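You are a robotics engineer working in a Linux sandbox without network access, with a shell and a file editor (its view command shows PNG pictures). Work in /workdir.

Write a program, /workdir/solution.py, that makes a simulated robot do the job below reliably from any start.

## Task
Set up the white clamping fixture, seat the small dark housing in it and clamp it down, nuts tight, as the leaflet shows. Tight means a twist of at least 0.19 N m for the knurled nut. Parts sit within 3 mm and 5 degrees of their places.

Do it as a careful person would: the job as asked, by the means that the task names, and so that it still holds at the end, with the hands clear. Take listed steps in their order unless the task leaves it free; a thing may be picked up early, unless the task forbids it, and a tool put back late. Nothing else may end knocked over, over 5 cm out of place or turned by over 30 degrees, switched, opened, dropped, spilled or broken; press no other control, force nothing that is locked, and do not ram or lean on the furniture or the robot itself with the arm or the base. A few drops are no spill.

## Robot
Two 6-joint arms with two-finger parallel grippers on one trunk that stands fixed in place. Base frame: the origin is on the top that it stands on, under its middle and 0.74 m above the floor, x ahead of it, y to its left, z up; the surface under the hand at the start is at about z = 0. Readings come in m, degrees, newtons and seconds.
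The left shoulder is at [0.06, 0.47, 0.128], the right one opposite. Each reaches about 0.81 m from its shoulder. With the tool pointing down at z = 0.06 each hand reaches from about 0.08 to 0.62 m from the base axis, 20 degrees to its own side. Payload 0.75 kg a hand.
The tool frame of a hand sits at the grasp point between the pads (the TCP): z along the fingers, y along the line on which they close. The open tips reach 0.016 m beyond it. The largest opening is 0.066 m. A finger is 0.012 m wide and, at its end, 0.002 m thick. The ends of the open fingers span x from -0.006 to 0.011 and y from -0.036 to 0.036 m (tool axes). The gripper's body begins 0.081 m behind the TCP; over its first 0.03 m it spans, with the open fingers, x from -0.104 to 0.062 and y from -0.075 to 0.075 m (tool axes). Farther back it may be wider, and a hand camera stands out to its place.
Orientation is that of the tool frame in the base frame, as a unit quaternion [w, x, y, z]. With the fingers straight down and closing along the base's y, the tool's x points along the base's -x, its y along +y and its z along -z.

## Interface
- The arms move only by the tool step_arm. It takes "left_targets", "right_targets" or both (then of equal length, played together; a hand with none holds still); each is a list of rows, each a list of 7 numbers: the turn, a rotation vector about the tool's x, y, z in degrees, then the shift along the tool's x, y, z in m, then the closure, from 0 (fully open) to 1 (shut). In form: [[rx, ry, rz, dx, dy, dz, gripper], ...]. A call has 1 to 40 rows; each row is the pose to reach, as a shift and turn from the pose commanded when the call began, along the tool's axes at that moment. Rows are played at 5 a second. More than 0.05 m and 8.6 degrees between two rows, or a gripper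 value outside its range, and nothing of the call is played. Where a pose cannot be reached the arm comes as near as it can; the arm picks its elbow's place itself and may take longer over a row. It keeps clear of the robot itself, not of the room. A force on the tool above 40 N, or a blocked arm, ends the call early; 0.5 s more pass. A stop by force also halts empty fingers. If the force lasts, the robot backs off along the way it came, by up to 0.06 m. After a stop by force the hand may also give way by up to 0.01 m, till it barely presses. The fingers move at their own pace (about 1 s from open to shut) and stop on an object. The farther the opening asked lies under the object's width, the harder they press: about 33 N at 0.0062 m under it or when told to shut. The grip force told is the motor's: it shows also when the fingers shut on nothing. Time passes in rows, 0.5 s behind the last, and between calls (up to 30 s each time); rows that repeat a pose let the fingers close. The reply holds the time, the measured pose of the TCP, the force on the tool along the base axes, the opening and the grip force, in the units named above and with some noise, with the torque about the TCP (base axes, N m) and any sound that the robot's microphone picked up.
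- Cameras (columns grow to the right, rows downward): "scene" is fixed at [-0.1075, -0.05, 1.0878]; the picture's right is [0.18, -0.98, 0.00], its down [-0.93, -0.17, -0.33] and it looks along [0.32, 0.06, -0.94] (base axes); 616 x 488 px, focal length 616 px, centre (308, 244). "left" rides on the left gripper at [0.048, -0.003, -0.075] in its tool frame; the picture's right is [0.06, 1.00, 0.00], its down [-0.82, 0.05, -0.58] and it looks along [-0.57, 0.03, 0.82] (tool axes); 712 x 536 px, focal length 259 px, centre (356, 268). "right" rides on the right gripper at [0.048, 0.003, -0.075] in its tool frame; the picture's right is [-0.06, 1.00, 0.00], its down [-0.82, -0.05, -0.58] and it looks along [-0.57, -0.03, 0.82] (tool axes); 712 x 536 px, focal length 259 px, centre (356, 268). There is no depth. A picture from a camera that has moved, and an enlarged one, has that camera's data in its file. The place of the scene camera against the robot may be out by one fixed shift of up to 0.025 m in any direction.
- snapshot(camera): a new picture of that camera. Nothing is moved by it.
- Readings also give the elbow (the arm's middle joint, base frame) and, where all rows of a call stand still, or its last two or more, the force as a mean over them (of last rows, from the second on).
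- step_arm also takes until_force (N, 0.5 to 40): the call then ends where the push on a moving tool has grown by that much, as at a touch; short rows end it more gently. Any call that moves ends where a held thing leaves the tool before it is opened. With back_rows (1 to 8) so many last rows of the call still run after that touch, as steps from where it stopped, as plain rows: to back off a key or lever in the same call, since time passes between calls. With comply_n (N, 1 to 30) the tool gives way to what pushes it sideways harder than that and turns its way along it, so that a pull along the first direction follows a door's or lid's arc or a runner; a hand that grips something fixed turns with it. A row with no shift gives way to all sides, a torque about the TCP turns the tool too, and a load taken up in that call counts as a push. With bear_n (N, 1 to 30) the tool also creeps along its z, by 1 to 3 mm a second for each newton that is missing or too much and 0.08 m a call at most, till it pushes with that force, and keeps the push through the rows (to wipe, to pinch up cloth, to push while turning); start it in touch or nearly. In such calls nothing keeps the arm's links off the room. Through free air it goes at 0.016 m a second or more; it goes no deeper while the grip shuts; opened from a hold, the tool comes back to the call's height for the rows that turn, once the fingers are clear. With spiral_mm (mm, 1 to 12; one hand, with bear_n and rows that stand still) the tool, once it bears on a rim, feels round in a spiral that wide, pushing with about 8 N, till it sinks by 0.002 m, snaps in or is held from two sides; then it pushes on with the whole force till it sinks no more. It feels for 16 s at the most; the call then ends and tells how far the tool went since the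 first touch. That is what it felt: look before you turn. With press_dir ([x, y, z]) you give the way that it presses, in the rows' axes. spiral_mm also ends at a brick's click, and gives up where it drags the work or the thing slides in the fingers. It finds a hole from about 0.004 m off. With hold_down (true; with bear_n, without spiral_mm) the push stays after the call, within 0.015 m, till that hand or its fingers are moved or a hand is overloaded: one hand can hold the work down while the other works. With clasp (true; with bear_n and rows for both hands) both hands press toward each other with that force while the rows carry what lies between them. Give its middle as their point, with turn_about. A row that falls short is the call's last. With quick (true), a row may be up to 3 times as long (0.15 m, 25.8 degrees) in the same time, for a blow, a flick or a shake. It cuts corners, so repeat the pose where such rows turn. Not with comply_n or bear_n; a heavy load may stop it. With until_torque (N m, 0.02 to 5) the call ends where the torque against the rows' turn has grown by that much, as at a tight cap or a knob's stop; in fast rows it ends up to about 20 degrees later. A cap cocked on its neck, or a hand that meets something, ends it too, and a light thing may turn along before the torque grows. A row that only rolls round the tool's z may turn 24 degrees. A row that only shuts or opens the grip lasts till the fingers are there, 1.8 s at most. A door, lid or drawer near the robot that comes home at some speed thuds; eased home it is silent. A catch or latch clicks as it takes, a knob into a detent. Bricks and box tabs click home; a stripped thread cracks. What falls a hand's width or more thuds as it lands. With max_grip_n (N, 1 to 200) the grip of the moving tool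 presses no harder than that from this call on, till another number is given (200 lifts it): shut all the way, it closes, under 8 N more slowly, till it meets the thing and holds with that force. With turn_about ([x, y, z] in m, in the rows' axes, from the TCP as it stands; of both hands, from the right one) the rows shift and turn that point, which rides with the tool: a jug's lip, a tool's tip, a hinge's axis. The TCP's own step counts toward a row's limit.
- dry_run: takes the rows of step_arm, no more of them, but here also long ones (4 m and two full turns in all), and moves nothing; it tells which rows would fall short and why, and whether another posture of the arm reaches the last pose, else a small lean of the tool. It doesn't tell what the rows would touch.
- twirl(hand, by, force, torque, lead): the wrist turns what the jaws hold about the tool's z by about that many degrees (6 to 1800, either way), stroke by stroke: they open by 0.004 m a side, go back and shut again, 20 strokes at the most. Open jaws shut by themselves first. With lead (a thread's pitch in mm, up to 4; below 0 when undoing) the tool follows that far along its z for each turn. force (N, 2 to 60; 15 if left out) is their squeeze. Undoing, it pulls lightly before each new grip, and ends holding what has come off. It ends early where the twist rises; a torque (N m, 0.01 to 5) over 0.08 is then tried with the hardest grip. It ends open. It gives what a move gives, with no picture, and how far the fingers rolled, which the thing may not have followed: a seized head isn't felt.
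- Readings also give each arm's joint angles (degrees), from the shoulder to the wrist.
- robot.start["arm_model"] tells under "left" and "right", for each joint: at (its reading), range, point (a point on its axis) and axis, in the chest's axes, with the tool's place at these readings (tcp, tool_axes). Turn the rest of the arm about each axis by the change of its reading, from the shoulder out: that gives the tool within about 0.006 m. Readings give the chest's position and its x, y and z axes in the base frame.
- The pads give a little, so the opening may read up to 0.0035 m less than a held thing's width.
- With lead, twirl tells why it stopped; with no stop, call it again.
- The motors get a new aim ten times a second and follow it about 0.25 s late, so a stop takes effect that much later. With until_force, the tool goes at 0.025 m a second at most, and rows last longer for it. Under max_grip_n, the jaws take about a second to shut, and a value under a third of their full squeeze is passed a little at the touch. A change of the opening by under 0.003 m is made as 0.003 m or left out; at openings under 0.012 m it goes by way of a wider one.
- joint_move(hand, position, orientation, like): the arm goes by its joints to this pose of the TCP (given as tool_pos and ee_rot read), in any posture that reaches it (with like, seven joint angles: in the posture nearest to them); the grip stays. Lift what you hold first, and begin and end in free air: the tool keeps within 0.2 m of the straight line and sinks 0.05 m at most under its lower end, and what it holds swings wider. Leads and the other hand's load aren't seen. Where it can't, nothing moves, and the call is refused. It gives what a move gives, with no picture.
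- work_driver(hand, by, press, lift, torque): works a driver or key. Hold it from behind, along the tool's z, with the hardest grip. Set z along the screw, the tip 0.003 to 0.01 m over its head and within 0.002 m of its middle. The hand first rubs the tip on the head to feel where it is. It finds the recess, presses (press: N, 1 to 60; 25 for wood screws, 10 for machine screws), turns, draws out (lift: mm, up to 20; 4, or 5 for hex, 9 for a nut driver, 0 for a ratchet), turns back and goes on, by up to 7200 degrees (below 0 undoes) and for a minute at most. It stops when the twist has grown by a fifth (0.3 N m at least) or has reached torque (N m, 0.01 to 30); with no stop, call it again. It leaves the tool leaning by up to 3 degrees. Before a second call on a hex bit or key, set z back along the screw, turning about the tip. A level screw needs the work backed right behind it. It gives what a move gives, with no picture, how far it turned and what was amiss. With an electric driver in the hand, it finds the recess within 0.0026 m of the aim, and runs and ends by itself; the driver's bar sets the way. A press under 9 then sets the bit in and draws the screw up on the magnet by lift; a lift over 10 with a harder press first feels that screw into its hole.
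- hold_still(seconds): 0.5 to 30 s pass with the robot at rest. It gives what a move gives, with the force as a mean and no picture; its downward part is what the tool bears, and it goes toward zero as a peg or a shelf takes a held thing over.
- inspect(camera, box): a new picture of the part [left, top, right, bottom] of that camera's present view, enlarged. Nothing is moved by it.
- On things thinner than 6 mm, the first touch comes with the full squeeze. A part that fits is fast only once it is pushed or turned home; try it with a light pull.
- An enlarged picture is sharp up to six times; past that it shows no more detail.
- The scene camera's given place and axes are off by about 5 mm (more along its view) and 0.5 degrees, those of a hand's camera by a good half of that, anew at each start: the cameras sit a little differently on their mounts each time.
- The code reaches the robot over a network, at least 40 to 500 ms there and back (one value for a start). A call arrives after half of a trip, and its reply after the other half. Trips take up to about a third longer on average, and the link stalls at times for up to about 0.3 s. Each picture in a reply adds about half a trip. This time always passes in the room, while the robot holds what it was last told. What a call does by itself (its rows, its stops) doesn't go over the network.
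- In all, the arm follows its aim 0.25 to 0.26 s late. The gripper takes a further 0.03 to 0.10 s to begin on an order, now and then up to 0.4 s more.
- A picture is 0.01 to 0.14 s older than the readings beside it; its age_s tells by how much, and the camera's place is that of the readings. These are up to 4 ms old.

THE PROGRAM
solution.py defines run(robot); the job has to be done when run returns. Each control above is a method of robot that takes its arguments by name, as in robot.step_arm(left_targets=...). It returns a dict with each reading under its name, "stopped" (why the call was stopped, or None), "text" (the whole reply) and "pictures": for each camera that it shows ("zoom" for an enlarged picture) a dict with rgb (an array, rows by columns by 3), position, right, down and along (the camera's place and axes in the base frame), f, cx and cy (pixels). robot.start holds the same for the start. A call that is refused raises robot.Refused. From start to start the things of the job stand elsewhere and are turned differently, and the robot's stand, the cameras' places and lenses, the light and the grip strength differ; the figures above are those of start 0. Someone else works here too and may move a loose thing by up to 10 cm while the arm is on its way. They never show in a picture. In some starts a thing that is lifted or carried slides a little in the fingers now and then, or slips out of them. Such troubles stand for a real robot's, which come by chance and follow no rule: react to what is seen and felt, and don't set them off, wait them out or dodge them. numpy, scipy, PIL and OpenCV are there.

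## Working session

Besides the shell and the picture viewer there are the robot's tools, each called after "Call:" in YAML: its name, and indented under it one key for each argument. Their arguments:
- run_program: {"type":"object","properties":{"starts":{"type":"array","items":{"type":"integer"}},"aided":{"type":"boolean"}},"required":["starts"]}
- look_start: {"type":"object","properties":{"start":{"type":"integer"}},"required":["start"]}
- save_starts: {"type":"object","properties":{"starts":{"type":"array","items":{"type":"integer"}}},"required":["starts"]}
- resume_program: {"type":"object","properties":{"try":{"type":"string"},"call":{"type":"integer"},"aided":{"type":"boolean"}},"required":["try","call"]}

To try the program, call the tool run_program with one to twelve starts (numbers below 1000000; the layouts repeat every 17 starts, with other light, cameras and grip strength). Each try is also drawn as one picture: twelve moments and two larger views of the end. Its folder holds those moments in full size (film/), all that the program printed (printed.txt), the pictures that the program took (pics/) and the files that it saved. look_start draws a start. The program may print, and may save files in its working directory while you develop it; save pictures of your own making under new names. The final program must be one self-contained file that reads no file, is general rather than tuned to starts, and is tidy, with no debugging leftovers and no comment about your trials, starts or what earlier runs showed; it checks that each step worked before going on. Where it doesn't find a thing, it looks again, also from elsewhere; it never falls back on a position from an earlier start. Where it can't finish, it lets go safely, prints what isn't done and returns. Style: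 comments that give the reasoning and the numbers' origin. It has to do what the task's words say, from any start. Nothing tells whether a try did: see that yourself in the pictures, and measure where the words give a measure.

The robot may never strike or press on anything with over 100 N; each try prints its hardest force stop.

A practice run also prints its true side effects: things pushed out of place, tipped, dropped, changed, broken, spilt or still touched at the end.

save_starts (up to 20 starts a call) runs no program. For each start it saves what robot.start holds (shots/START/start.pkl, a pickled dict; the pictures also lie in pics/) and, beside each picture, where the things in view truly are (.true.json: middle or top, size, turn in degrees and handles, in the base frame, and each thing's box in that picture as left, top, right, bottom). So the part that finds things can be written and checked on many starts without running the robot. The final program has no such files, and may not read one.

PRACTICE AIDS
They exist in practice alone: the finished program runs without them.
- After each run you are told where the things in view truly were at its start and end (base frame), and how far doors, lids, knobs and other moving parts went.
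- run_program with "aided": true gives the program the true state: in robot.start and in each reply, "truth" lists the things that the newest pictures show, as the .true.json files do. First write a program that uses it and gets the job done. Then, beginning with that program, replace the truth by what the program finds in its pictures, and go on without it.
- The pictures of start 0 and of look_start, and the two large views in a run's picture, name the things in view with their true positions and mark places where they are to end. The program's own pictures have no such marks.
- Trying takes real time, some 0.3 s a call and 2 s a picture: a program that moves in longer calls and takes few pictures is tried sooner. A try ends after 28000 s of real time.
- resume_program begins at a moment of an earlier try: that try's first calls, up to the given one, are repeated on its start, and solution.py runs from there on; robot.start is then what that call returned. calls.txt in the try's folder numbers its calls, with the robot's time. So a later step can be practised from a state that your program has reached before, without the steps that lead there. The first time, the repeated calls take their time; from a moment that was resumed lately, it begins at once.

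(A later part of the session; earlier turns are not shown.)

```bash
cd /workdir; cat src/d_arm.py src/e_room.py
```

```text
# ---------------------------------------------------------------- one arm

class Link:
    """The connection to the robot; keeps the newest readings."""

    def __init__(self, robot):
        self.robot, self.state = robot, robot.start

    def call(self, name, **arguments):
        reply = getattr(self.robot, name)(**arguments)
        if 'left_tool_pos' in reply:
            self.state = reply
        return reply

    def picture(self, camera, box=None):
        if box is None:
            return self.call('snapshot', camera=camera)['pictures'][camera]
        return self.call('inspect', camera=camera, box=[int(round(v)) for v in box])['pictures']['zoom']


def camera_pose(picture):
    left, _, right = np.linalg.svd(np.c_[picture['right'], picture['down'], picture['along']])
    return pose(left @ right, picture['position'])


class Arm:
    """Kinematics, calibration and motion of one arm.

    Joint vectors are in rad, in the order waist, shoulder, elbow, roll, pitch, spin, with the left
    arm's mirrored joints counted like the right one's. Link sizes are those of arm_model.
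    """
    UPPER = np.array([0.05955, 0, 0.3])
    FOREARM = 0.3
    HAND = 0.1997
    OPENING = 0.066
    # Calibration: joint offsets, sag of shoulder and elbow per N m, turn and shift of the camera on its mount.
    SPREAD = np.r_[[2 * DEG] * 6, 0.03 * DEG, 0.15 * DEG, [0.3 * DEG] * 3, [3 * MM] * 3]

    def __init__(self, link, side):
        self.link, self.side = link, side
        self.outward = 1 if side == 'left' else -1
        self.sign = np.array([-1, 1, 1, -1, 1, -1]) if side == 'left' else np.ones(6)
        # A little inside the joints' ranges. The elbow is straight at 11 degrees, the wrist's axes line up at
        # pitch 0, and the robot won't turn a waist more than 77 degrees toward its trunk.
        self.low = np.array([-75.5 if side == 'left' else -120, -95, 20, -100, 15, -168]) * DEG
        self.high = np.array([120 if side == 'left' else 75.5, 68, 166, 100, 122, 168]) * DEG
        start = link.robot.start
        self.shoulder = np.round(np.array(start['arm_model'][side]['point'][1]) + start['chest position'], 3)
        self.aim = self.joints()
        self.aim_known = False
        self.closure = 0.0
        self.mount = inverse(self.chain(self.aim)[0]) @ camera_pose(start['pictures'][side])
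        self.mount[:3, 3] = np.array([47.6, -2.9 * self.outward, -75.4]) * MM
        self.lens = start['pictures'][side]
        self.calibration = np.zeros(len(self.SPREAD))
        self.tips_seen = None  # the point between the fingertips, in the camera's frame
        self.bias = np.zeros(6)
        self.part = None

    # -- kinematics

    def chain(self, q):
        """Tool pose, a point on each joint's axis, and the axes."""
        waist = rot(Z, q[..., 0])
        upper = waist @ rot(Y, q[..., 1])
        fore = upper @ rot(Y, q[..., 2])
        rolled = fore @ rot(Z, q[..., 3])
        tool = rolled @ rot(Y, q[..., 4]) @ rot(Z, q[..., 5])
        elbow = self.shoulder + upper @ self.UPPER
        wrist = elbow + self.FOREARM * fore[..., 2]
        return (pose(tool, wrist + self.HAND * tool[..., 2]), [self.shoulder, self.shoulder, elbow, wrist, wrist, wrist],
                [Z, waist[..., 1], waist[..., 1], fore[..., 2], rolled[..., 1], tool[..., 2]])

    def jacobian(self, q, point=(0, 0, 0)):
        """Turn of the tool and shift of a point on it, for each joint."""
        T, points, joint_axes = self.chain(q)
        return np.hstack([joint_axes, np.cross(joint_axes, apply(T, point) - points)]).T

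    @staticmethod
    def weight(q):
        """The links' moments about shoulder and elbow, in N m."""
        at_elbow = 3.5 * np.sin(q[..., 1] + q[..., 2])
        return at_elbow + 6.2 * np.sin(q[..., 1] + 11.2 * DEG), at_elbow

    def bend(self, q, calibration):
        """What the true joints differ from the readings: fixed offsets, and sag under the links' weight."""
        sag = np.zeros_like(q)
        sag[..., 1:3] = np.stack(self.weight(q), -1) * calibration[6:8]
        return calibration[:6] + sag

    def tool(self, q=None, calibration=None):
        """The true pose of the tool at the given readings, or now."""
        q = self.joints() if q is None else q
        return self.chain(q + self.bend(q, self.calibration if calibration is None else calibration))[0]

    def camera_on_tool(self, calibration=None):
        return nudged(self.mount, (self.calibration if calibration is None else calibration)[8:])

    def solve(self, T):
        """The readings at which the tool truly has this pose (elbow up). See ease for whether it can."""
        wrist = place(T) - self.HAND * T[..., :3, 2] - self.shoulder
        upper, crank = length(self.UPPER), np.arctan2(self.UPPER[0], self.UPPER[2])
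        fold = np.arccos(np.clip((length(wrist) ** 2 - upper ** 2 - self.FOREARM ** 2) / (2 * upper * self.FOREARM), -1, 1))
        waist = np.arctan2(wrist[..., 1], wrist[..., 0])
        shoulder = (np.arctan2(length(wrist[..., :2]), wrist[..., 2]) - crank
                    - np.arctan2(self.FOREARM * np.sin(fold), upper + self.FOREARM * np.cos(fold)))
        rest = (rot(Z, waist) @ rot(Y, shoulder + fold + crank)).swapaxes(-1, -2) @ axes(T)
        q = np.stack([waist, shoulder, fold + crank, np.arctan2(rest[..., 1, 2], rest[..., 0, 2]),
                      tilt(rest), np.arctan2(rest[..., 2, 1], -rest[..., 2, 0])], -1)
        return q - self.bend(q, self.calibration)

    def ease(self, q):
        """1 or more where all joints are comfortably far from their ends, below zero where the pose is out of reach."""
        return np.minimum((q - self.low) / [5, 8, 22, 12, 12, 15], (self.high - q) / [5, 6, 12, 12, 8, 15]).min(-1) / DEG

    def within(self, q):
        return np.clip(q, self.low - 0.5 * DEG, self.high + 0.5 * DEG)

    def straight(self, T, start=None):
        """Joint readings along the straight line to a pose, as near as the joints' ranges allow."""
        start = self.tool() if start is None else start
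        move = difference(T, start)
        count = 1 + int(max(length(move[3:]) / 0.01, length(move[:3]) / (3 * DEG)))
        return self.within(self.solve(nudged(start, np.outer(np.arange(1, count + 1) / count, move))))

    @staticmethod
    def swing(start, end):
        """Joint readings along the straight line in joint space."""
        return np.linspace(start, end, 2 + int((np.abs(end - start) * [3, 3, 2, 1, 1, 0.5]).max() / (4 * DEG)))[1:]

    # -- readings

    def read(self, name):
        return self.link.state[f'{self.side}_{name}']

    def joints(self):
        """The joint readings (0.1 degree steps), refined by the finer reading of the tool's place."""
        q = np.array(self.read('joint angles'))[[0, 1, 3, 4, 5, 6]] * self.sign * DEG
        told = pose(from_quaternion(self.read('ee_rot')), self.read('tool_pos'))
        weight = 1 / np.r_[[0.04 * DEG] * 3, [0.1 * MM] * 3]
        A = np.vstack([self.jacobian(q) * weight[:, None], np.eye(6) / (0.03 * DEG)])
        return q + np.linalg.lstsq(A, np.r_[difference(told, self.chain(q)[0]) * weight, np.zeros(6)], rcond=None)[0]

    @property
    def gap(self):
        return self.read('finger_gap')

    # -- motion

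    def play(self, aims, gap=None, **options):
        """Plays joint aims, one a row, with the fingers asked to this gap. Returns why it stopped, or None."""
        if gap is not None:
            self.closure = float(np.clip(1 - gap / self.OPENING, 0, 1))
        for first in range(0, len(aims), 40):
            chunk = np.array(aims[first:first + 40])
            steps = inverse(self.chain(self.aim)[0]) @ self.chain(chunk)[0]
            rows = np.c_[rotvec(axes(steps)) / DEG, place(steps), np.full(len(chunk), self.closure)]
            reply = self.link.call('step_arm', **{f'{self.side}_targets': rows.tolist()}, **options)
            self.aim = chunk[-1]
            short = [str(text) for key, text in reply.items() if key.startswith(f'{self.side} hand')]
            if reply['stopped'] or short:
                self.lose_aim()
                return reply['stopped'] or short[0]
        return None

    def lose_aim(self):
        """Rows count from the commanded pose. After a stop that pose is only known to be near the readings."""
        self.aim, self.aim_known, self.bias = self.joints(), False, np.zeros(6)

    def renew_aim(self):
        """In free air, joint_move gives the arm a commanded pose that is known exactly."""
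        if not self.aim_known:
            T = self.chain(self.aim)[0]
            self.link.call('joint_move', hand=self.side, position=place(T).tolist(), orientation=to_quaternion(axes(T)))
            self.aim_known, self.bias = True, np.zeros(6)

    def droop(self, q):
        """The part of the links' weight that the motors leave to their springs, as an angle to aim higher by."""
        at_shoulder, at_elbow = self.weight(q)
        droop = np.zeros_like(q)
        droop[..., 1], droop[..., 2] = 0.55 - 0.17 * at_shoulder - 0.16 * at_elbow, 1.19 - 0.49 * at_elbow
        return droop * DEG

    def band(self, q):
        """How far friction leaves each joint behind its aim. At waist and shoulder it grows with the arm's reach."""
        reach = length(self.chain(q)[1][3][..., :2] - self.shoulder[:2])
        return (np.array([0.16, 0.1, 0.45, 0.15, 0.13, 0.25]) + np.multiply.outer(reach, [0.3, 1.05, 0, 0, 0, 0])) * DEG

    def pace(self, path, step, turn):
        """Resamples a joint path into rows of at most this length and turn, slowing toward both ends."""
        poses = self.chain(path)[0]
        moves = difference(poses[1:], poses[:-1])
        run = np.r_[0, np.cumsum(np.maximum(length(moves[:, 3:]) / step, length(moves[:, :3]) / turn) + 1e-9)]
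        speeds = np.ones(1)
        while speeds.sum() < run[-1]:
            k = np.arange(len(speeds) + 1)
            speeds = np.minimum(1, np.minimum(0.5 * (k + 1), 0.15 * 2.0 ** np.minimum(k[::-1], 5)))
        at = np.cumsum(speeds) / speeds.sum() * run[-1]
        return np.array([np.interp(at, run, joint) for joint in path.T]).T

    def follow(self, path, step=0.035, turn=6.5 * DEG, gap=None, free=True):
        """Moves through these joint readings, each aim leading by the joint's lag. Returns why it stopped, or None.

        free: nothing is touched on the way, so what is left over at the end can be learnt from.
        """
        start = anchor = self.joints()
        rows = self.pace(np.vstack([start, path]), step, turn)
        way, travel, lead, aims = np.zeros(6), np.zeros(6), self.aim - start, []
        for q, band, droop in zip(rows, self.band(rows), self.droop(rows)):
            moving = np.abs(q - anchor) > 0.04 * DEG
            travel = np.where(moving, np.where(np.sign(q - anchor) == way, travel, 0) + np.abs(q - anchor), travel)
            way = np.where(moving, np.sign(q - anchor), way)
            anchor = np.where(moving, q, anchor)
            lead = np.where(way != 0, self.bias + droop + way * band, lead)
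            aims.append(np.clip(q + lead, self.low - 1.3 * DEG, self.high + 1.3 * DEG))
        stopped = self.play(aims + aims[-1:], gap)
        if free and not stopped:
            missed = np.clip(rows[-1] - self.joints(), -DEG, DEG)
            note('lag', side=self.side, lead=self.aim - self.joints(), held=self.part and self.part.kind.name, q=rows[-1], missed=missed, way=way, travel=travel, bias=self.bias, band=band, known=self.aim_known, step=step)  # DEV
            self.bias = self.bias + 0.6 * missed * (travel > 0.5 * DEG)
        return stopped

    def line(self, T, step=0.02, **options):
        return self.follow(self.straight(T), step, **options)

    def trim(self, T, point, tolerance):
        """Brings a point of the tool over where it is at pose T. The wrist alone does it: its friction costs least."""
        for _ in range(3):
            q = self.joints()
            error = np.r_[difference(T, self.tool(q))[2], (apply(T, point) - apply(self.tool(q), point))[:2]]
            note('trim', error=error)  # DEV
            if length(error[1:]) < tolerance and abs(error[0]) < tolerance / 0.04:
                break
            scale = np.array([0.04, 1, 1])  # a turn counts as much as it moves the end of a strap
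            A = np.vstack([self.jacobian(q, point)[2:5, 3:] * scale[:, None], 0.008 * np.eye(3)])
            change = np.linalg.lstsq(A, np.r_[error * scale, 0, 0, 0], rcond=None)[0]
            if self.follow([self.within(q + np.r_[0, 0, 0, np.clip(change, -2 * DEG, 2 * DEG)])], free=False):
                break

    def grip(self, gap):
        self.play([self.aim], gap)


# ---------------------------------------------------------------- room to move

def hand_points(gap):
    """Points on the hand's lower surfaces (tool frame), close enough that no stud slips between them."""
    def face(xs, ys, z, spacing=7):
        return box(*[np.linspace(a, b, 2 + int((b - a) / spacing)) for a, b in (xs, ys)], [z])

    body = [face((-20, 33), (-76, 76), -73), face((-20, 33), (-76, 76), -102, 30),  # the fingers' rail
            face((33, 63), (-8, 8), -75), face((63, 63), (-8, 8), -96),  # the hand camera
            face((-110, -27), (-24, 24), -103), face((-110, -110), (-24, 24), -143, 16),  # the box on the other side
            ring(36, -140, n=8), ring(40, -200, n=8)]  # the wrist
    finger = [face((-1.5 - 0.24 * up, 8.5 + 0.24 * up), (0, 1.5 + 0.29 * up), 16 - up, 9) for up in (0, 5, 12, 22, 35, 50)]
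    finger = np.vstack(finger + [face((-20, 28.5), (3, 28), -46, 9)]) + (0, gap / MM / 2, 0)
    return np.vstack(body + [finger, finger * (1, -1, 1)]) * MM


class Relief:
    """A map of how high things stand on the bench; tells how much room an arm has."""
    CELL = 2 * MM
    CORNER = np.array([-0.2, -0.8])
    SIZE = (500, 800)
    MARGINS = np.array([0, 2, 4, 6, 10, 16]) * MM

    def __init__(self, things):
        top = np.zeros(self.SIZE, np.float32)
        for shape, T in things:
            for (corners, _), faces in zip(shape.solids, shape.faces):
                corners, planes = apply(T, corners), faces @ inverse(T)
                cells = self.cells(corners)
                first, last = cells.min(0), cells.max(0) + 1
                inside = np.zeros(last - first, np.uint8)
                cv2.fillConvexPoly(inside, cv2.convexHull((cells - first)[:, ::-1].astype(np.int32)), 1)
                under = np.argwhere(inside) + first
                roofs = planes[planes[:, 2] > 0.1]
                heights = (-((self.CORNER + under * self.CELL) @ roofs[:, :2].T + roofs[:, 3]) / roofs[:, 2]).min(1)
                np.maximum.at(top, tuple(under.T), np.minimum(heights, corners[:, 2].max()))
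        self.maps = [cv2.dilate(top, cv2.getStructuringElement(cv2.MORPH_ELLIPSE, (1 + 2 * round(margin / self.CELL),) * 2))
                     for margin in self.MARGINS]

    @classmethod
    def cells(cls, points):
        return np.clip(np.rint((points[..., :2] - cls.CORNER) / cls.CELL).astype(int), 0, np.array(cls.SIZE) - 1)

    def height(self, point):
        return float(self.maps[0][tuple(self.cells(point))])

    def room(self, arm, q, gap, load=None):
        """For each posture, how far the arm and its load stay from everything (16 mm at most); -1 mm if they touch.

        The fingertips need room only to their sides: they are meant to come down to what a part lies on.
        """
        T, (shoulder, _, elbow, wrist, *_), _ = arm.chain(q + arm.bend(q, arm.calibration))
        own = hand_points(gap)
        upright = np.clip((0.01 - own[:, 2]) / 0.03, 0, 1)
        # Upper arm and forearm are some 60 mm thick; their undersides are what could touch.
        share = np.linspace(0, 1, 16)[:, None]
        links = np.concatenate([(shoulder + share * (elbow - shoulder)[:, None])[:, 8:],
                                elbow[:, None] + share * (wrist - elbow)[:, None]], 1)
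        across = 0.022 * unit(np.cross(Z, wrist - shoulder))[:, None]
        points = [apply(T, own)] + [links + k * across - 0.035 * Z for k in (-1, 0, 1)]
        points = np.concatenate(points + ([apply(T, load)] if load is not None else []), 1)
        upright = np.r_[upright, np.ones(points.shape[1] - len(own))]
        rows, columns = np.moveaxis(self.cells(points), -1, 0)
        cells, heights = rows * self.SIZE[1] + columns, points[..., 2] + (1 - upright) * 1.5 * MM
        room, clear = np.full(len(q), -MM), np.arange(len(q))
        for margin, top in zip(self.MARGINS, self.maps):
            clear = clear[(heights[clear] - margin * upright >= top.take(cells[clear])).all(1)]
            room[clear] = margin
        return room

    def route(self, arm, end):
        """A joint path to these readings: straight up, across and straight down, no higher than it has to be."""
        start = arm.joints()
        A, B = arm.tool(start), arm.tool(end)
        load = None if arm.part is None else apply(arm.part.held, arm.part.kind.shape.skin)
        gap = max(arm.gap, (1 - arm.closure) * arm.OPENING)
        wanted = self.room(arm, np.array([start, end]), gap, load)
        best = None
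        for pull, rise in itertools.product((1, 0.8, 0.6), np.arange(0, 0.36, 0.03)):
            level = min(A[2, 3], B[2, 3]) + rise
            up, down = (np.vstack([q, arm.straight(raised(T, level - T[2, 3]), T)]) if level > T[2, 3] else q[None]
                        for q, T in ((start, A), (end, B)))
            middle = arm.tool((up[-1] + down[-1]) / 2)
            middle = arm.within(arm.solve(shifted(middle, (pull - 1) * (place(middle) - arm.shoulder) * (1, 1, 0))))
            across = np.vstack([arm.swing(up[-1], middle), arm.swing(middle, down[-1])])
            path = np.vstack([up, across, down[::-1]])
            # Near its two ends the path can't have more room than the ends themselves have.
            tips = place(arm.tool(path))
            need = np.minimum(self.MARGINS[-1], np.minimum(*[room + 0.25 * np.maximum(length((tips - place(T))[:, :2]) - 0.01, 0)
                                                           for room, T in zip(wanted, (A, B))]))
            lack = (need - self.room(arm, path, gap, load)).max()
            if best is None or lack < best[0]:
                best = lack, path, self.room(arm, path, gap, load).min()
            if lack <= 3 * MM:
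                break
        if best[2] < min(wanted.min(), 2 * MM):
            raise Trouble('no free way for the arm')
        return best[1]
```

```bash
cd /workdir; cat src/f_see.py src/g_bench.py
```

```text
# ---------------------------------------------------------------- finding things in a picture

class TopView:
    """A picture redrawn as seen from straight above, true to scale for whatever lies at the given level."""
    BENCH = np.array([(-0.06, -0.62), (0.66, 0.62)])

    def __init__(self, view, level, cell):
        frame = view.on_level(box((0, view.size[0]), (0, view.size[1]), [0])[:, :2], level)[:, :2]
        self.corner, far = np.clip([frame.min(0), frame.max(0)], *self.BENCH)
        self.level, self.cell = level, cell
        shape = np.maximum(2, (far - self.corner) // cell).astype(int)
        pixels, depth = view.project(self.point(np.indices(shape).reshape(2, -1).T))
        self.pixels = pixels.reshape(*shape, 2).astype(np.float32)
        grain = (depth / view.f).reshape(shape)  # the size of one of the picture's pixels, cell by cell
        self.seen = view.shows(pixels).reshape(shape) & (grain > 0.02 / view.f) & (grain < 1.6 * cell)
        self.blur = 0.4 * cell / np.median(grain[self.seen]) if self.seen.any() else 0

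    def point(self, cells):
        return at_level(self.corner + np.atleast_2d(cells) * self.cell, self.level)

    def redraw(self, image):
        if self.blur > 0.6:
            image = cv2.GaussianBlur(image, (0, 0), self.blur)
        return cv2.remap(image, self.pixels, None, cv2.INTER_LINEAR, borderMode=cv2.BORDER_REPLICATE)

    def stencil(self, reach):
        """The x and y of a square of cells round a middle one."""
        n = int(reach / self.cell) + 1
        return (np.indices((2 * n + 1,) * 2) - n) * self.cell

    def match(self, image, *terms):
        """For each cell, a sum of weighted means of the image round it; what isn't seen counts as zero."""
        kernel = sum(factor * weights / np.abs(weights).sum() for factor, weights in terms)
        return cv2.filter2D((image * self.seen).astype(np.float32), -1, kernel.astype(np.float32), borderType=cv2.BORDER_CONSTANT)

    def oblongs(self, image, half_x, half_y, border, yaws):
        """How much an oblong stands out from its border, cell by cell, and at which yaw it does most."""
        x, y = self.stencil(np.hypot(half_x, half_y) + border)
        scores = []
        for yaw in yaws:
            out = np.maximum(np.abs(x * np.cos(yaw) + y * np.sin(yaw)) - half_x, np.abs(y * np.cos(yaw) - x * np.sin(yaw)) - half_y)
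            scores.append(self.match(image, (1, out < 0), (-0.7, (out > 0) & (out < border))))
        return np.max(scores, 0), yaws[np.argmax(scores, 0)]

    def circles(self, image, radii):
        """How well edges run along circles of these radii round each cell, be they bright on dark or dark on bright."""
        dx, dy = (cv2.Sobel(image, cv2.CV_32F, *order) / 8 for order in ((0, 1), (1, 0)))
        xx, yy, xy = (dx * dx).sum(2), (dy * dy).sum(2), (dx * dy).sum(2)
        strength = xx + yy + 4.0 ** 2
        x, y = self.stencil(max(radii) + 2 * self.cell)
        twice = 2 * np.arctan2(y, x)
        bands = [np.exp(-((np.hypot(x, y) - radius) / (0.7 * self.cell)) ** 2) for radius in radii]
        return 2 / np.pi * np.min([self.match((xx - yy) / strength, (1, band * np.cos(twice)))
                                   + self.match(2 * xy / strength, (1, band * np.sin(twice))) for band in bands], 0)

    def peaks(self, score, least, spacing, count):
        """The cells with the highest scores, no two closer than the spacing."""
        score, found = score.astype(np.float32), []
        while len(found) < count and score.max() >= least:
            found.append(np.unravel_index(score.argmax(), score.shape))
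            cv2.circle(score, tuple(map(int, found[-1][::-1])), int(spacing / self.cell), -1, -1)
        return found


def mat_chroma(picture):
    """The colour of the green mat as this camera shows it. A cast trades red for blue and leaves their sum."""
    view = View(picture, pose())
    red, blue = view.chroma()
    green = (red + blue < -0.32) & (np.abs(red - blue) < 0.6) & (view.smooth[..., 1] > 40)
    return (np.median(red[green]), np.median(blue[green])) if green.any() else (-0.2, -0.2)


def find_fixture(view, expected=None):
    """The plate is a white oblong of known size; blocks, studs and holes confirm it and tell which way round it is."""
    top = TopView(view, PLATE_TOP * MM, 5 * MM)
    grey, mat = view.smooth.mean(2), view.colour('mat') > 0.5
    if not mat.any():
        return Fit(pose())
    white = np.clip(grey / np.median(grey[mat]) - 1, 0, 1)
    score, yaws = top.oblongs(top.redraw(white), 70 * MM, 175 * MM, 20 * MM, np.arange(0, 180, 6) * DEG)
    guesses = [pose(rot(Z, yaws[cell] + turn), top.point(cell)[0]) @ pose(p=np.array([0, 49 + along, -PLATE_TOP]) * MM)
               for cell in top.peaks(score, 0.1, 0.1, 6) for turn in (0, np.pi) for along in (-30, 0, 30)]
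    if expected is not None:
        # An arm that is not yet calibrated points up to some 10 degrees off.
        guesses += [shifted(expected, shift) for shift in box((-0.03, 0, 0.03), (-0.03, 0, 0.03), [0])]
        guesses = [T for T in guesses if apart(T, expected) < 0.12 and abs(wrap(heading(T) - heading(expected))) < 20 * DEG]
    fits = [fit_shape(FIXTURE, [view], T, [3 * DEG, 3 * DEG, 6 * DEG, 0.03, 0.03, 0.02], (20, 14, 10, 7, 5, 3, 2)) for T in guesses]
    return max(fits, key=lambda fit: fit.support * min(fit.points, 250), default=Fit(pose()))


def find_leaflet(view, fixture):
    """The leaflet stands somewhere behind the fixture."""
    fits = [fit_shape(LEAFLET, [view], fixture @ pose(p=shift * MM), [1e-3, 1e-3, 0.1, 0.03, 0.05, 1e-3], (24, 16, 12, 8, 5, 3))
            for shift in box((125, 165), range(0, 330, 30), [0])]
    return max(fits, key=lambda fit: fit.support * min(fit.points, 100))


def likely_places(view, kind):
    """Where the picture may show the top of such a part if it stood on the mat: point, yaw and how well it matches."""
    colour = kind.shape.colour
    if colour and view.colour(colour).sum() < 20:
        return []
    if kind in STRAPS:
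        top = TopView(view, 7 * MM, 2 * MM)
        score, yaws = top.oblongs(top.redraw(view.colour(colour)), 39 * MM, 6.5 * MM, 8 * MM, np.arange(0, 180, 6) * DEG)
        return [(top.point(cell)[0], yaws[cell], score[cell]) for cell in top.peaks(score, 0.45, 0.04, 6)]
    if kind is HOUSING:
        # A bright flange round a dark hollow.
        top = TopView(view, kind.height, 3 * MM)
        radius = np.hypot(*top.stencil(0.05))
        score = top.match(top.redraw(np.log(view.smooth.mean(2) + 20)), (1, (radius > 0.041) & (radius < 0.05)), (-1, radius < 0.037))
        whole = top.match(top.seen, (1, radius < 0.05)) > 0.9
        return [(top.point(cell)[0], 0, 1) for cell in top.peaks(score * whole, 0.5, 0.05, 2)]
    top = TopView(view, kind.height, 1 * MM)
    radii = [length(line[0, :2]) for line, _, _ in kind.shape.rims] + [kind.width / 2] * (kind is PAD)
    radius = np.hypot(*top.stencil(max(radii)))
    face = view.colour(colour) if colour else 1 - np.max([view.colour(name) for name in View.COLOURS], 0)
    score = top.circles(top.redraw(view.smooth), radii) * top.match(top.redraw(face), (1, (radius > min(radii)) & (radius < max(radii))))
    return [(top.point(cell)[0], 0, score[cell]) for cell in top.peaks(score, 0.3, 0.015, kind.count + 4)]


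def fit_part(view, kind, guesses, spread, expected=None):
    """The best of the fits that begin at these poses."""
    sizes = (8, 5, 3, 2, 1.2, 0.8) if kind is HOUSING else (3, 2, 1.2, 0.8, 0.5)
    fits = [fit_shape(kind.shape, [view], T, spread, view.pixels_for(sizes, apply(T, kind.height * Z)), expected) for T in guesses]
    return max(fits, key=lambda fit: fit.support)


def fit_resting(view, kind, point, yaw, ground, closely):
    """Fits a part that is seen at this point and rests on the mat, a rack or the plate."""
    pixel = view.project(point)[0]
    floors = [ground.height(view.on_level(pixel, point[2] + level)[0]) for level in np.arange(24, -1, -2) * MM]
    floor = next((floor for floor, level in zip(floors, np.arange(24, -1, -2) * MM) if level - MM <= floor < 0.03), 0)
    if kind is HOUSING:
        floor = min(floor, 8 * MM)  # on the plate it stands in the waiting hole
    T = pose(rot(Z, yaw), np.r_[view.on_level(pixel, point[2] + floor)[0, :2], floor])
    if kind is HOUSING:
        T = fit_part(view, kind, T @ pose(rot(Z, np.arange(0, 360, 20) * DEG)), [0.002, 0.002, 0.2, 0.006, 0.006, 0.004]).T
    slant = 0.01 if closely else 0.002
    fit = fit_part(view, kind, [T], [slant, slant, 0.2, 0.005, 0.005, 0.004 if kind is HOUSING else 0.0015])
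    if closely and kind in STRAPS and fit.support < 0.85:
        # A strap may lean on a rack or lie on its side.
        rolled = pose(rot(Z, yaw) @ rot(X, np.array([0, 20, -20, 45, -45, 68, -68, 90, -90]) * DEG))
        middle = np.r_[0, 0, min(kind.height / 2, 6 * MM)]
        guesses = [shifted(R, view.on_level(pixel, level - (apply(R, kind.shape.corners - middle)[:, 2]).min())[0] - apply(R, middle))
                   for R in rolled for level in {0, floor / 2, floor, 3 * MM}]
        leaning = fit_part(view, kind, guesses, [0.15, 0.15, 0.15, 0.005, 0.005, 0.004])
        fit = leaning if leaning.support > fit.support + 0.05 else fit
    return fit


def redness(view, T, kind):
    """Of an amber strap's face. Brass shows about 0.58, the yellow of a bar about 0.4."""
    pixels = view.project(apply(T, box(np.linspace(-0.02, 0.02, 21), (-0.003, 0, 0.003), [kind.height])))[0]
    column, row = np.rint(pixels[view.shows(pixels)]).astype(int).T
    amber = view.colour('amber')[row, column] > 0.5
    return np.median(view.chroma()[0][row, column][amber]) if amber.any() else 0.48


def find_parts(view, kind, ground, closely=False):
    """All parts of a kind that the picture shows, the surest first. ground: the relief of what they may lie on."""
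    parts = []
    for point, yaw, match in likely_places(view, kind):
        fit = fit_resting(view, kind, point, yaw, ground, closely)
        score = fit.support
        if kind in STRAPS and not closely:
            score = (match + fit.support) / 2  # from afar the colour tells more than the outline of a leaning strap
        if kind in (PACKING, BAR):
            other = BAR if kind is PACKING else PACKING
            lead = fit.support - fit_resting(view, other, point, yaw, ground, closely).support
            if lead * (2 if closely else 0.5) + 6 * (redness(view, fit.T, kind) - 0.48) * (1 if kind is PACKING else -1) < 0:
                continue
        note('found', kind=kind.name, T=fit.T, support=fit.support, match=match, closely=closely)  # DEV
        if score >= kind.sure and fit.points >= 16:
            parts.append(Part(kind, fit.T, score * match))
    return sorted(parts, key=lambda part: -part.score)


# ---------------------------------------------------------------- what is known of the work place

class Bench:
    """Keeps the places of the fixture and the parts, takes the pictures and calibrates the arms by them."""

    def __init__(self, link):
        self.link = link
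        self.arms = [Arm(link, side) for side in ('left', 'right')]
        self.mats = {name: mat_chroma(picture) for name, picture in link.robot.start['pictures'].items()}
        self.scene_lens = link.robot.start['pictures']['scene']
        self.scene_pose = camera_pose(self.scene_lens)
        self.fixture = None
        self.leaflet = pose(p=(0.12, 0.12, 0))  # in the fixture's frame
        self.sightings = []  # of the fixture: arm, joint readings, pose in the camera's frame, weight
        self.loose, self.placed = [], []

    def things(self, without=None):
        """Shape and pose of all that stands on the bench."""
        fixed = [(STAND, pose())]
        if self.fixture is not None:
            fixed += [(FIXTURE, self.fixture), (STATION, self.fixture), (LEAFLET, self.fixture @ self.leaflet)]
        return fixed + [(part.kind.shape, part.T) for part in self.loose + self.placed if part is not without and part.held is None]

    def ground(self):
        return Relief([(FIXTURE, self.fixture), (STATION, self.fixture)])

    def spare(self, kind):
        """The loose parts of a kind, no more of them than there are."""
        missing = kind.count - sum(part.kind is kind for part in self.placed)
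        return sorted((part for part in self.loose if part.kind is kind), key=lambda part: -part.score)[:missing]

    def lacking(self, kinds):
        return [kind for kind in kinds if len(self.spare(kind)) + sum(part.kind is kind for part in self.placed) < kind.count]

    # -- pictures

    def look(self, arm, point=None, width=None):
        """A picture from the hand; with a point, enlarged to show this width round it."""
        T = arm.tool() @ arm.camera_on_tool()
        window = None if point is None else View(arm.lens, T).window(point, width)
        view = View(self.link.picture(arm.side, window), T, self.mats[arm.side])
        view.ignore(finger_shape(arm.gap), arm.tool(), view.pixels_for([0.7], place(arm.tool()))[0])
        note('view', side=arm.side, q=arm.joints(), gap=arm.gap, T=T, tool=arm.tool())  # DEV
        return view

    def overview(self, point=None, width=None):
        window = None if point is None else View(self.scene_lens, self.scene_pose).window(point, width)
        view = View(self.link.picture('scene', window), self.scene_pose, self.mats['scene'])
        note('view', side='scene', T=self.scene_pose)  # DEV
        return view

    def take_stock(self, view, kinds):
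        """Adds the loose parts that a picture shows. The big, plain ones come first and then hide their lookalikes."""
        ground = self.ground()
        for shape, T in [(STAND, pose()), (LEAFLET, self.fixture @ self.leaflet)] + [(part.kind.shape, part.T) for part in self.placed]:
            view.ignore(shape, T)
        for kind in (HOUSING, PAD, SADDLE, BAR, PACKING, CUP, NUT, WASHER):
            for part in find_parts(view, kind, ground) if kind in kinds else []:
                if apply(inverse(self.fixture), place(part.T))[1] > NEXT_STATION * MM:
                    self.add(part)
            for part in self.spare(kind):
                if kind is HOUSING:
                    view.ignore(kind.shape, part.T, view.pixels_for([6], place(part.T))[0])

    def add(self, part):
        """Of two finds in one place the surer one stays."""
        rivals = [other for other in self.loose if apart(part.T, other.T) < (part.kind.width + other.kind.width) / 2 * 0.8
                  + 0.015 * (part.kind is other.kind and not part.kind.round)]
        if all(part.score > other.score for other in rivals):
            self.loose = [other for other in self.loose if other not in rivals] + [part]

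    def fit_fixture(self, view, spread=(0.3 * DEG,) * 3 + (2 * MM,) * 3, reaches=(8, 5, 3, 2, 2)):
        for part in self.placed + self.spare(HOUSING):
            view.ignore(part.kind.shape, part.T)
        return fit_shape(FIXTURE, [view], self.fixture, spread, reaches)

    # -- calibration

    def measure_fingers(self, arm):
        """Where the camera really sits, from the two open fingertips in an enlarged picture."""
        tips = np.array([(3.5 * MM, side * arm.gap / 2, 16 * MM) for side in (1, -1)])
        view = self.look(arm, apply(arm.tool(), tips.mean(0)), 0.075)
        view.T = arm.mount
        view.blind[:] = 1
        for pixel, depth in zip(*view.project(tips)):
            cv2.circle(view.blind, tuple(map(int, pixel)), int(16 * MM * view.f / depth), 0, -1)
        fingers = finger_shape(arm.gap)
        fits = [fit_shape(fingers, [view], pose(p=shift * MM), [0.1 * DEG] * 3 + [3 * MM] * 3, (24, 16, 10, 5, 3, 2), pose())
                for shift in box([0], (-3, 0, 3), (-4, 0, 4))]
        fit = max(fits, key=lambda fit: fit.support)
        note('fingers', side=arm.side, T=fit.T, support=fit.support)  # DEV
        if fit.support > 0.7:
            arm.tips_seen = apply(inverse(arm.mount) @ fit.T, TIP)
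        return fit.support > 0.7

    def sight(self, arm, view, fit):
        """Adds a sighting of the fixture. Besides the fit's own error, each joint is taken to be off by 0.05 degrees."""
        q = arm.joints()
        play = arm.jacobian(q, apply(inverse(arm.tool(q)), place(fit.T))) * 0.05 * DEG
        covariance = np.linalg.inv(fit.information + np.eye(6)) + play @ play.T
        self.sightings.append((arm, q, inverse(view.T) @ fit.T, np.linalg.cholesky(np.linalg.inv(covariance)).T))

    def calibrate(self):
        """Fits both arms' calibration, and the fixture's place on the bench, to all sightings."""
        def split(x):
            return dict(zip(self.arms, x[3:].reshape(2, -1))), pose(rot(Z, x[2]), (x[0], x[1], 0))

        def errors(x):
            calibrations, fixture = split(x)
            result = [(x[:3] - first[:3]) / spread[:3], x[3:] / spread[3:]]
            for arm, calibration in calibrations.items():
                camera = arm.camera_on_tool(calibration)
                if arm.tips_seen is not None:
                    result.append((apply(camera, arm.tips_seen) - TIP) / (0.3 * MM))
                own = [sighting[1:] for sighting in self.sightings if sighting[0] is arm]
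                if own:
                    q, seen, weight = map(np.array, zip(*own))
                    result.append(weight @ difference(arm.tool(q, calibration) @ camera @ seen, fixture)[..., None])
            return np.concatenate([part.ravel() for part in result])

        first = np.r_[self.fixture[:2, 3], heading(self.fixture), *[arm.calibration for arm in self.arms]]
        spread = np.r_[0.02, 0.02, 2 * DEG, Arm.SPREAD, Arm.SPREAD]
        solution = least_squares(errors, first, x_scale=spread, loss='soft_l1', f_scale=2, max_nfev=12, ftol=1e-4)
        calibrations, fixture = split(solution.x)
        change, self.fixture = fixture @ inverse(self.fixture), fixture
        self.scene_pose = change @ self.scene_pose
        for part in self.loose + self.placed:
            part.T = change @ part.T
        for arm, calibration in calibrations.items():
            arm.calibration = calibration
        note('cal', x=solution.x, cost=solution.cost, n=len(self.sightings))  # DEV
```

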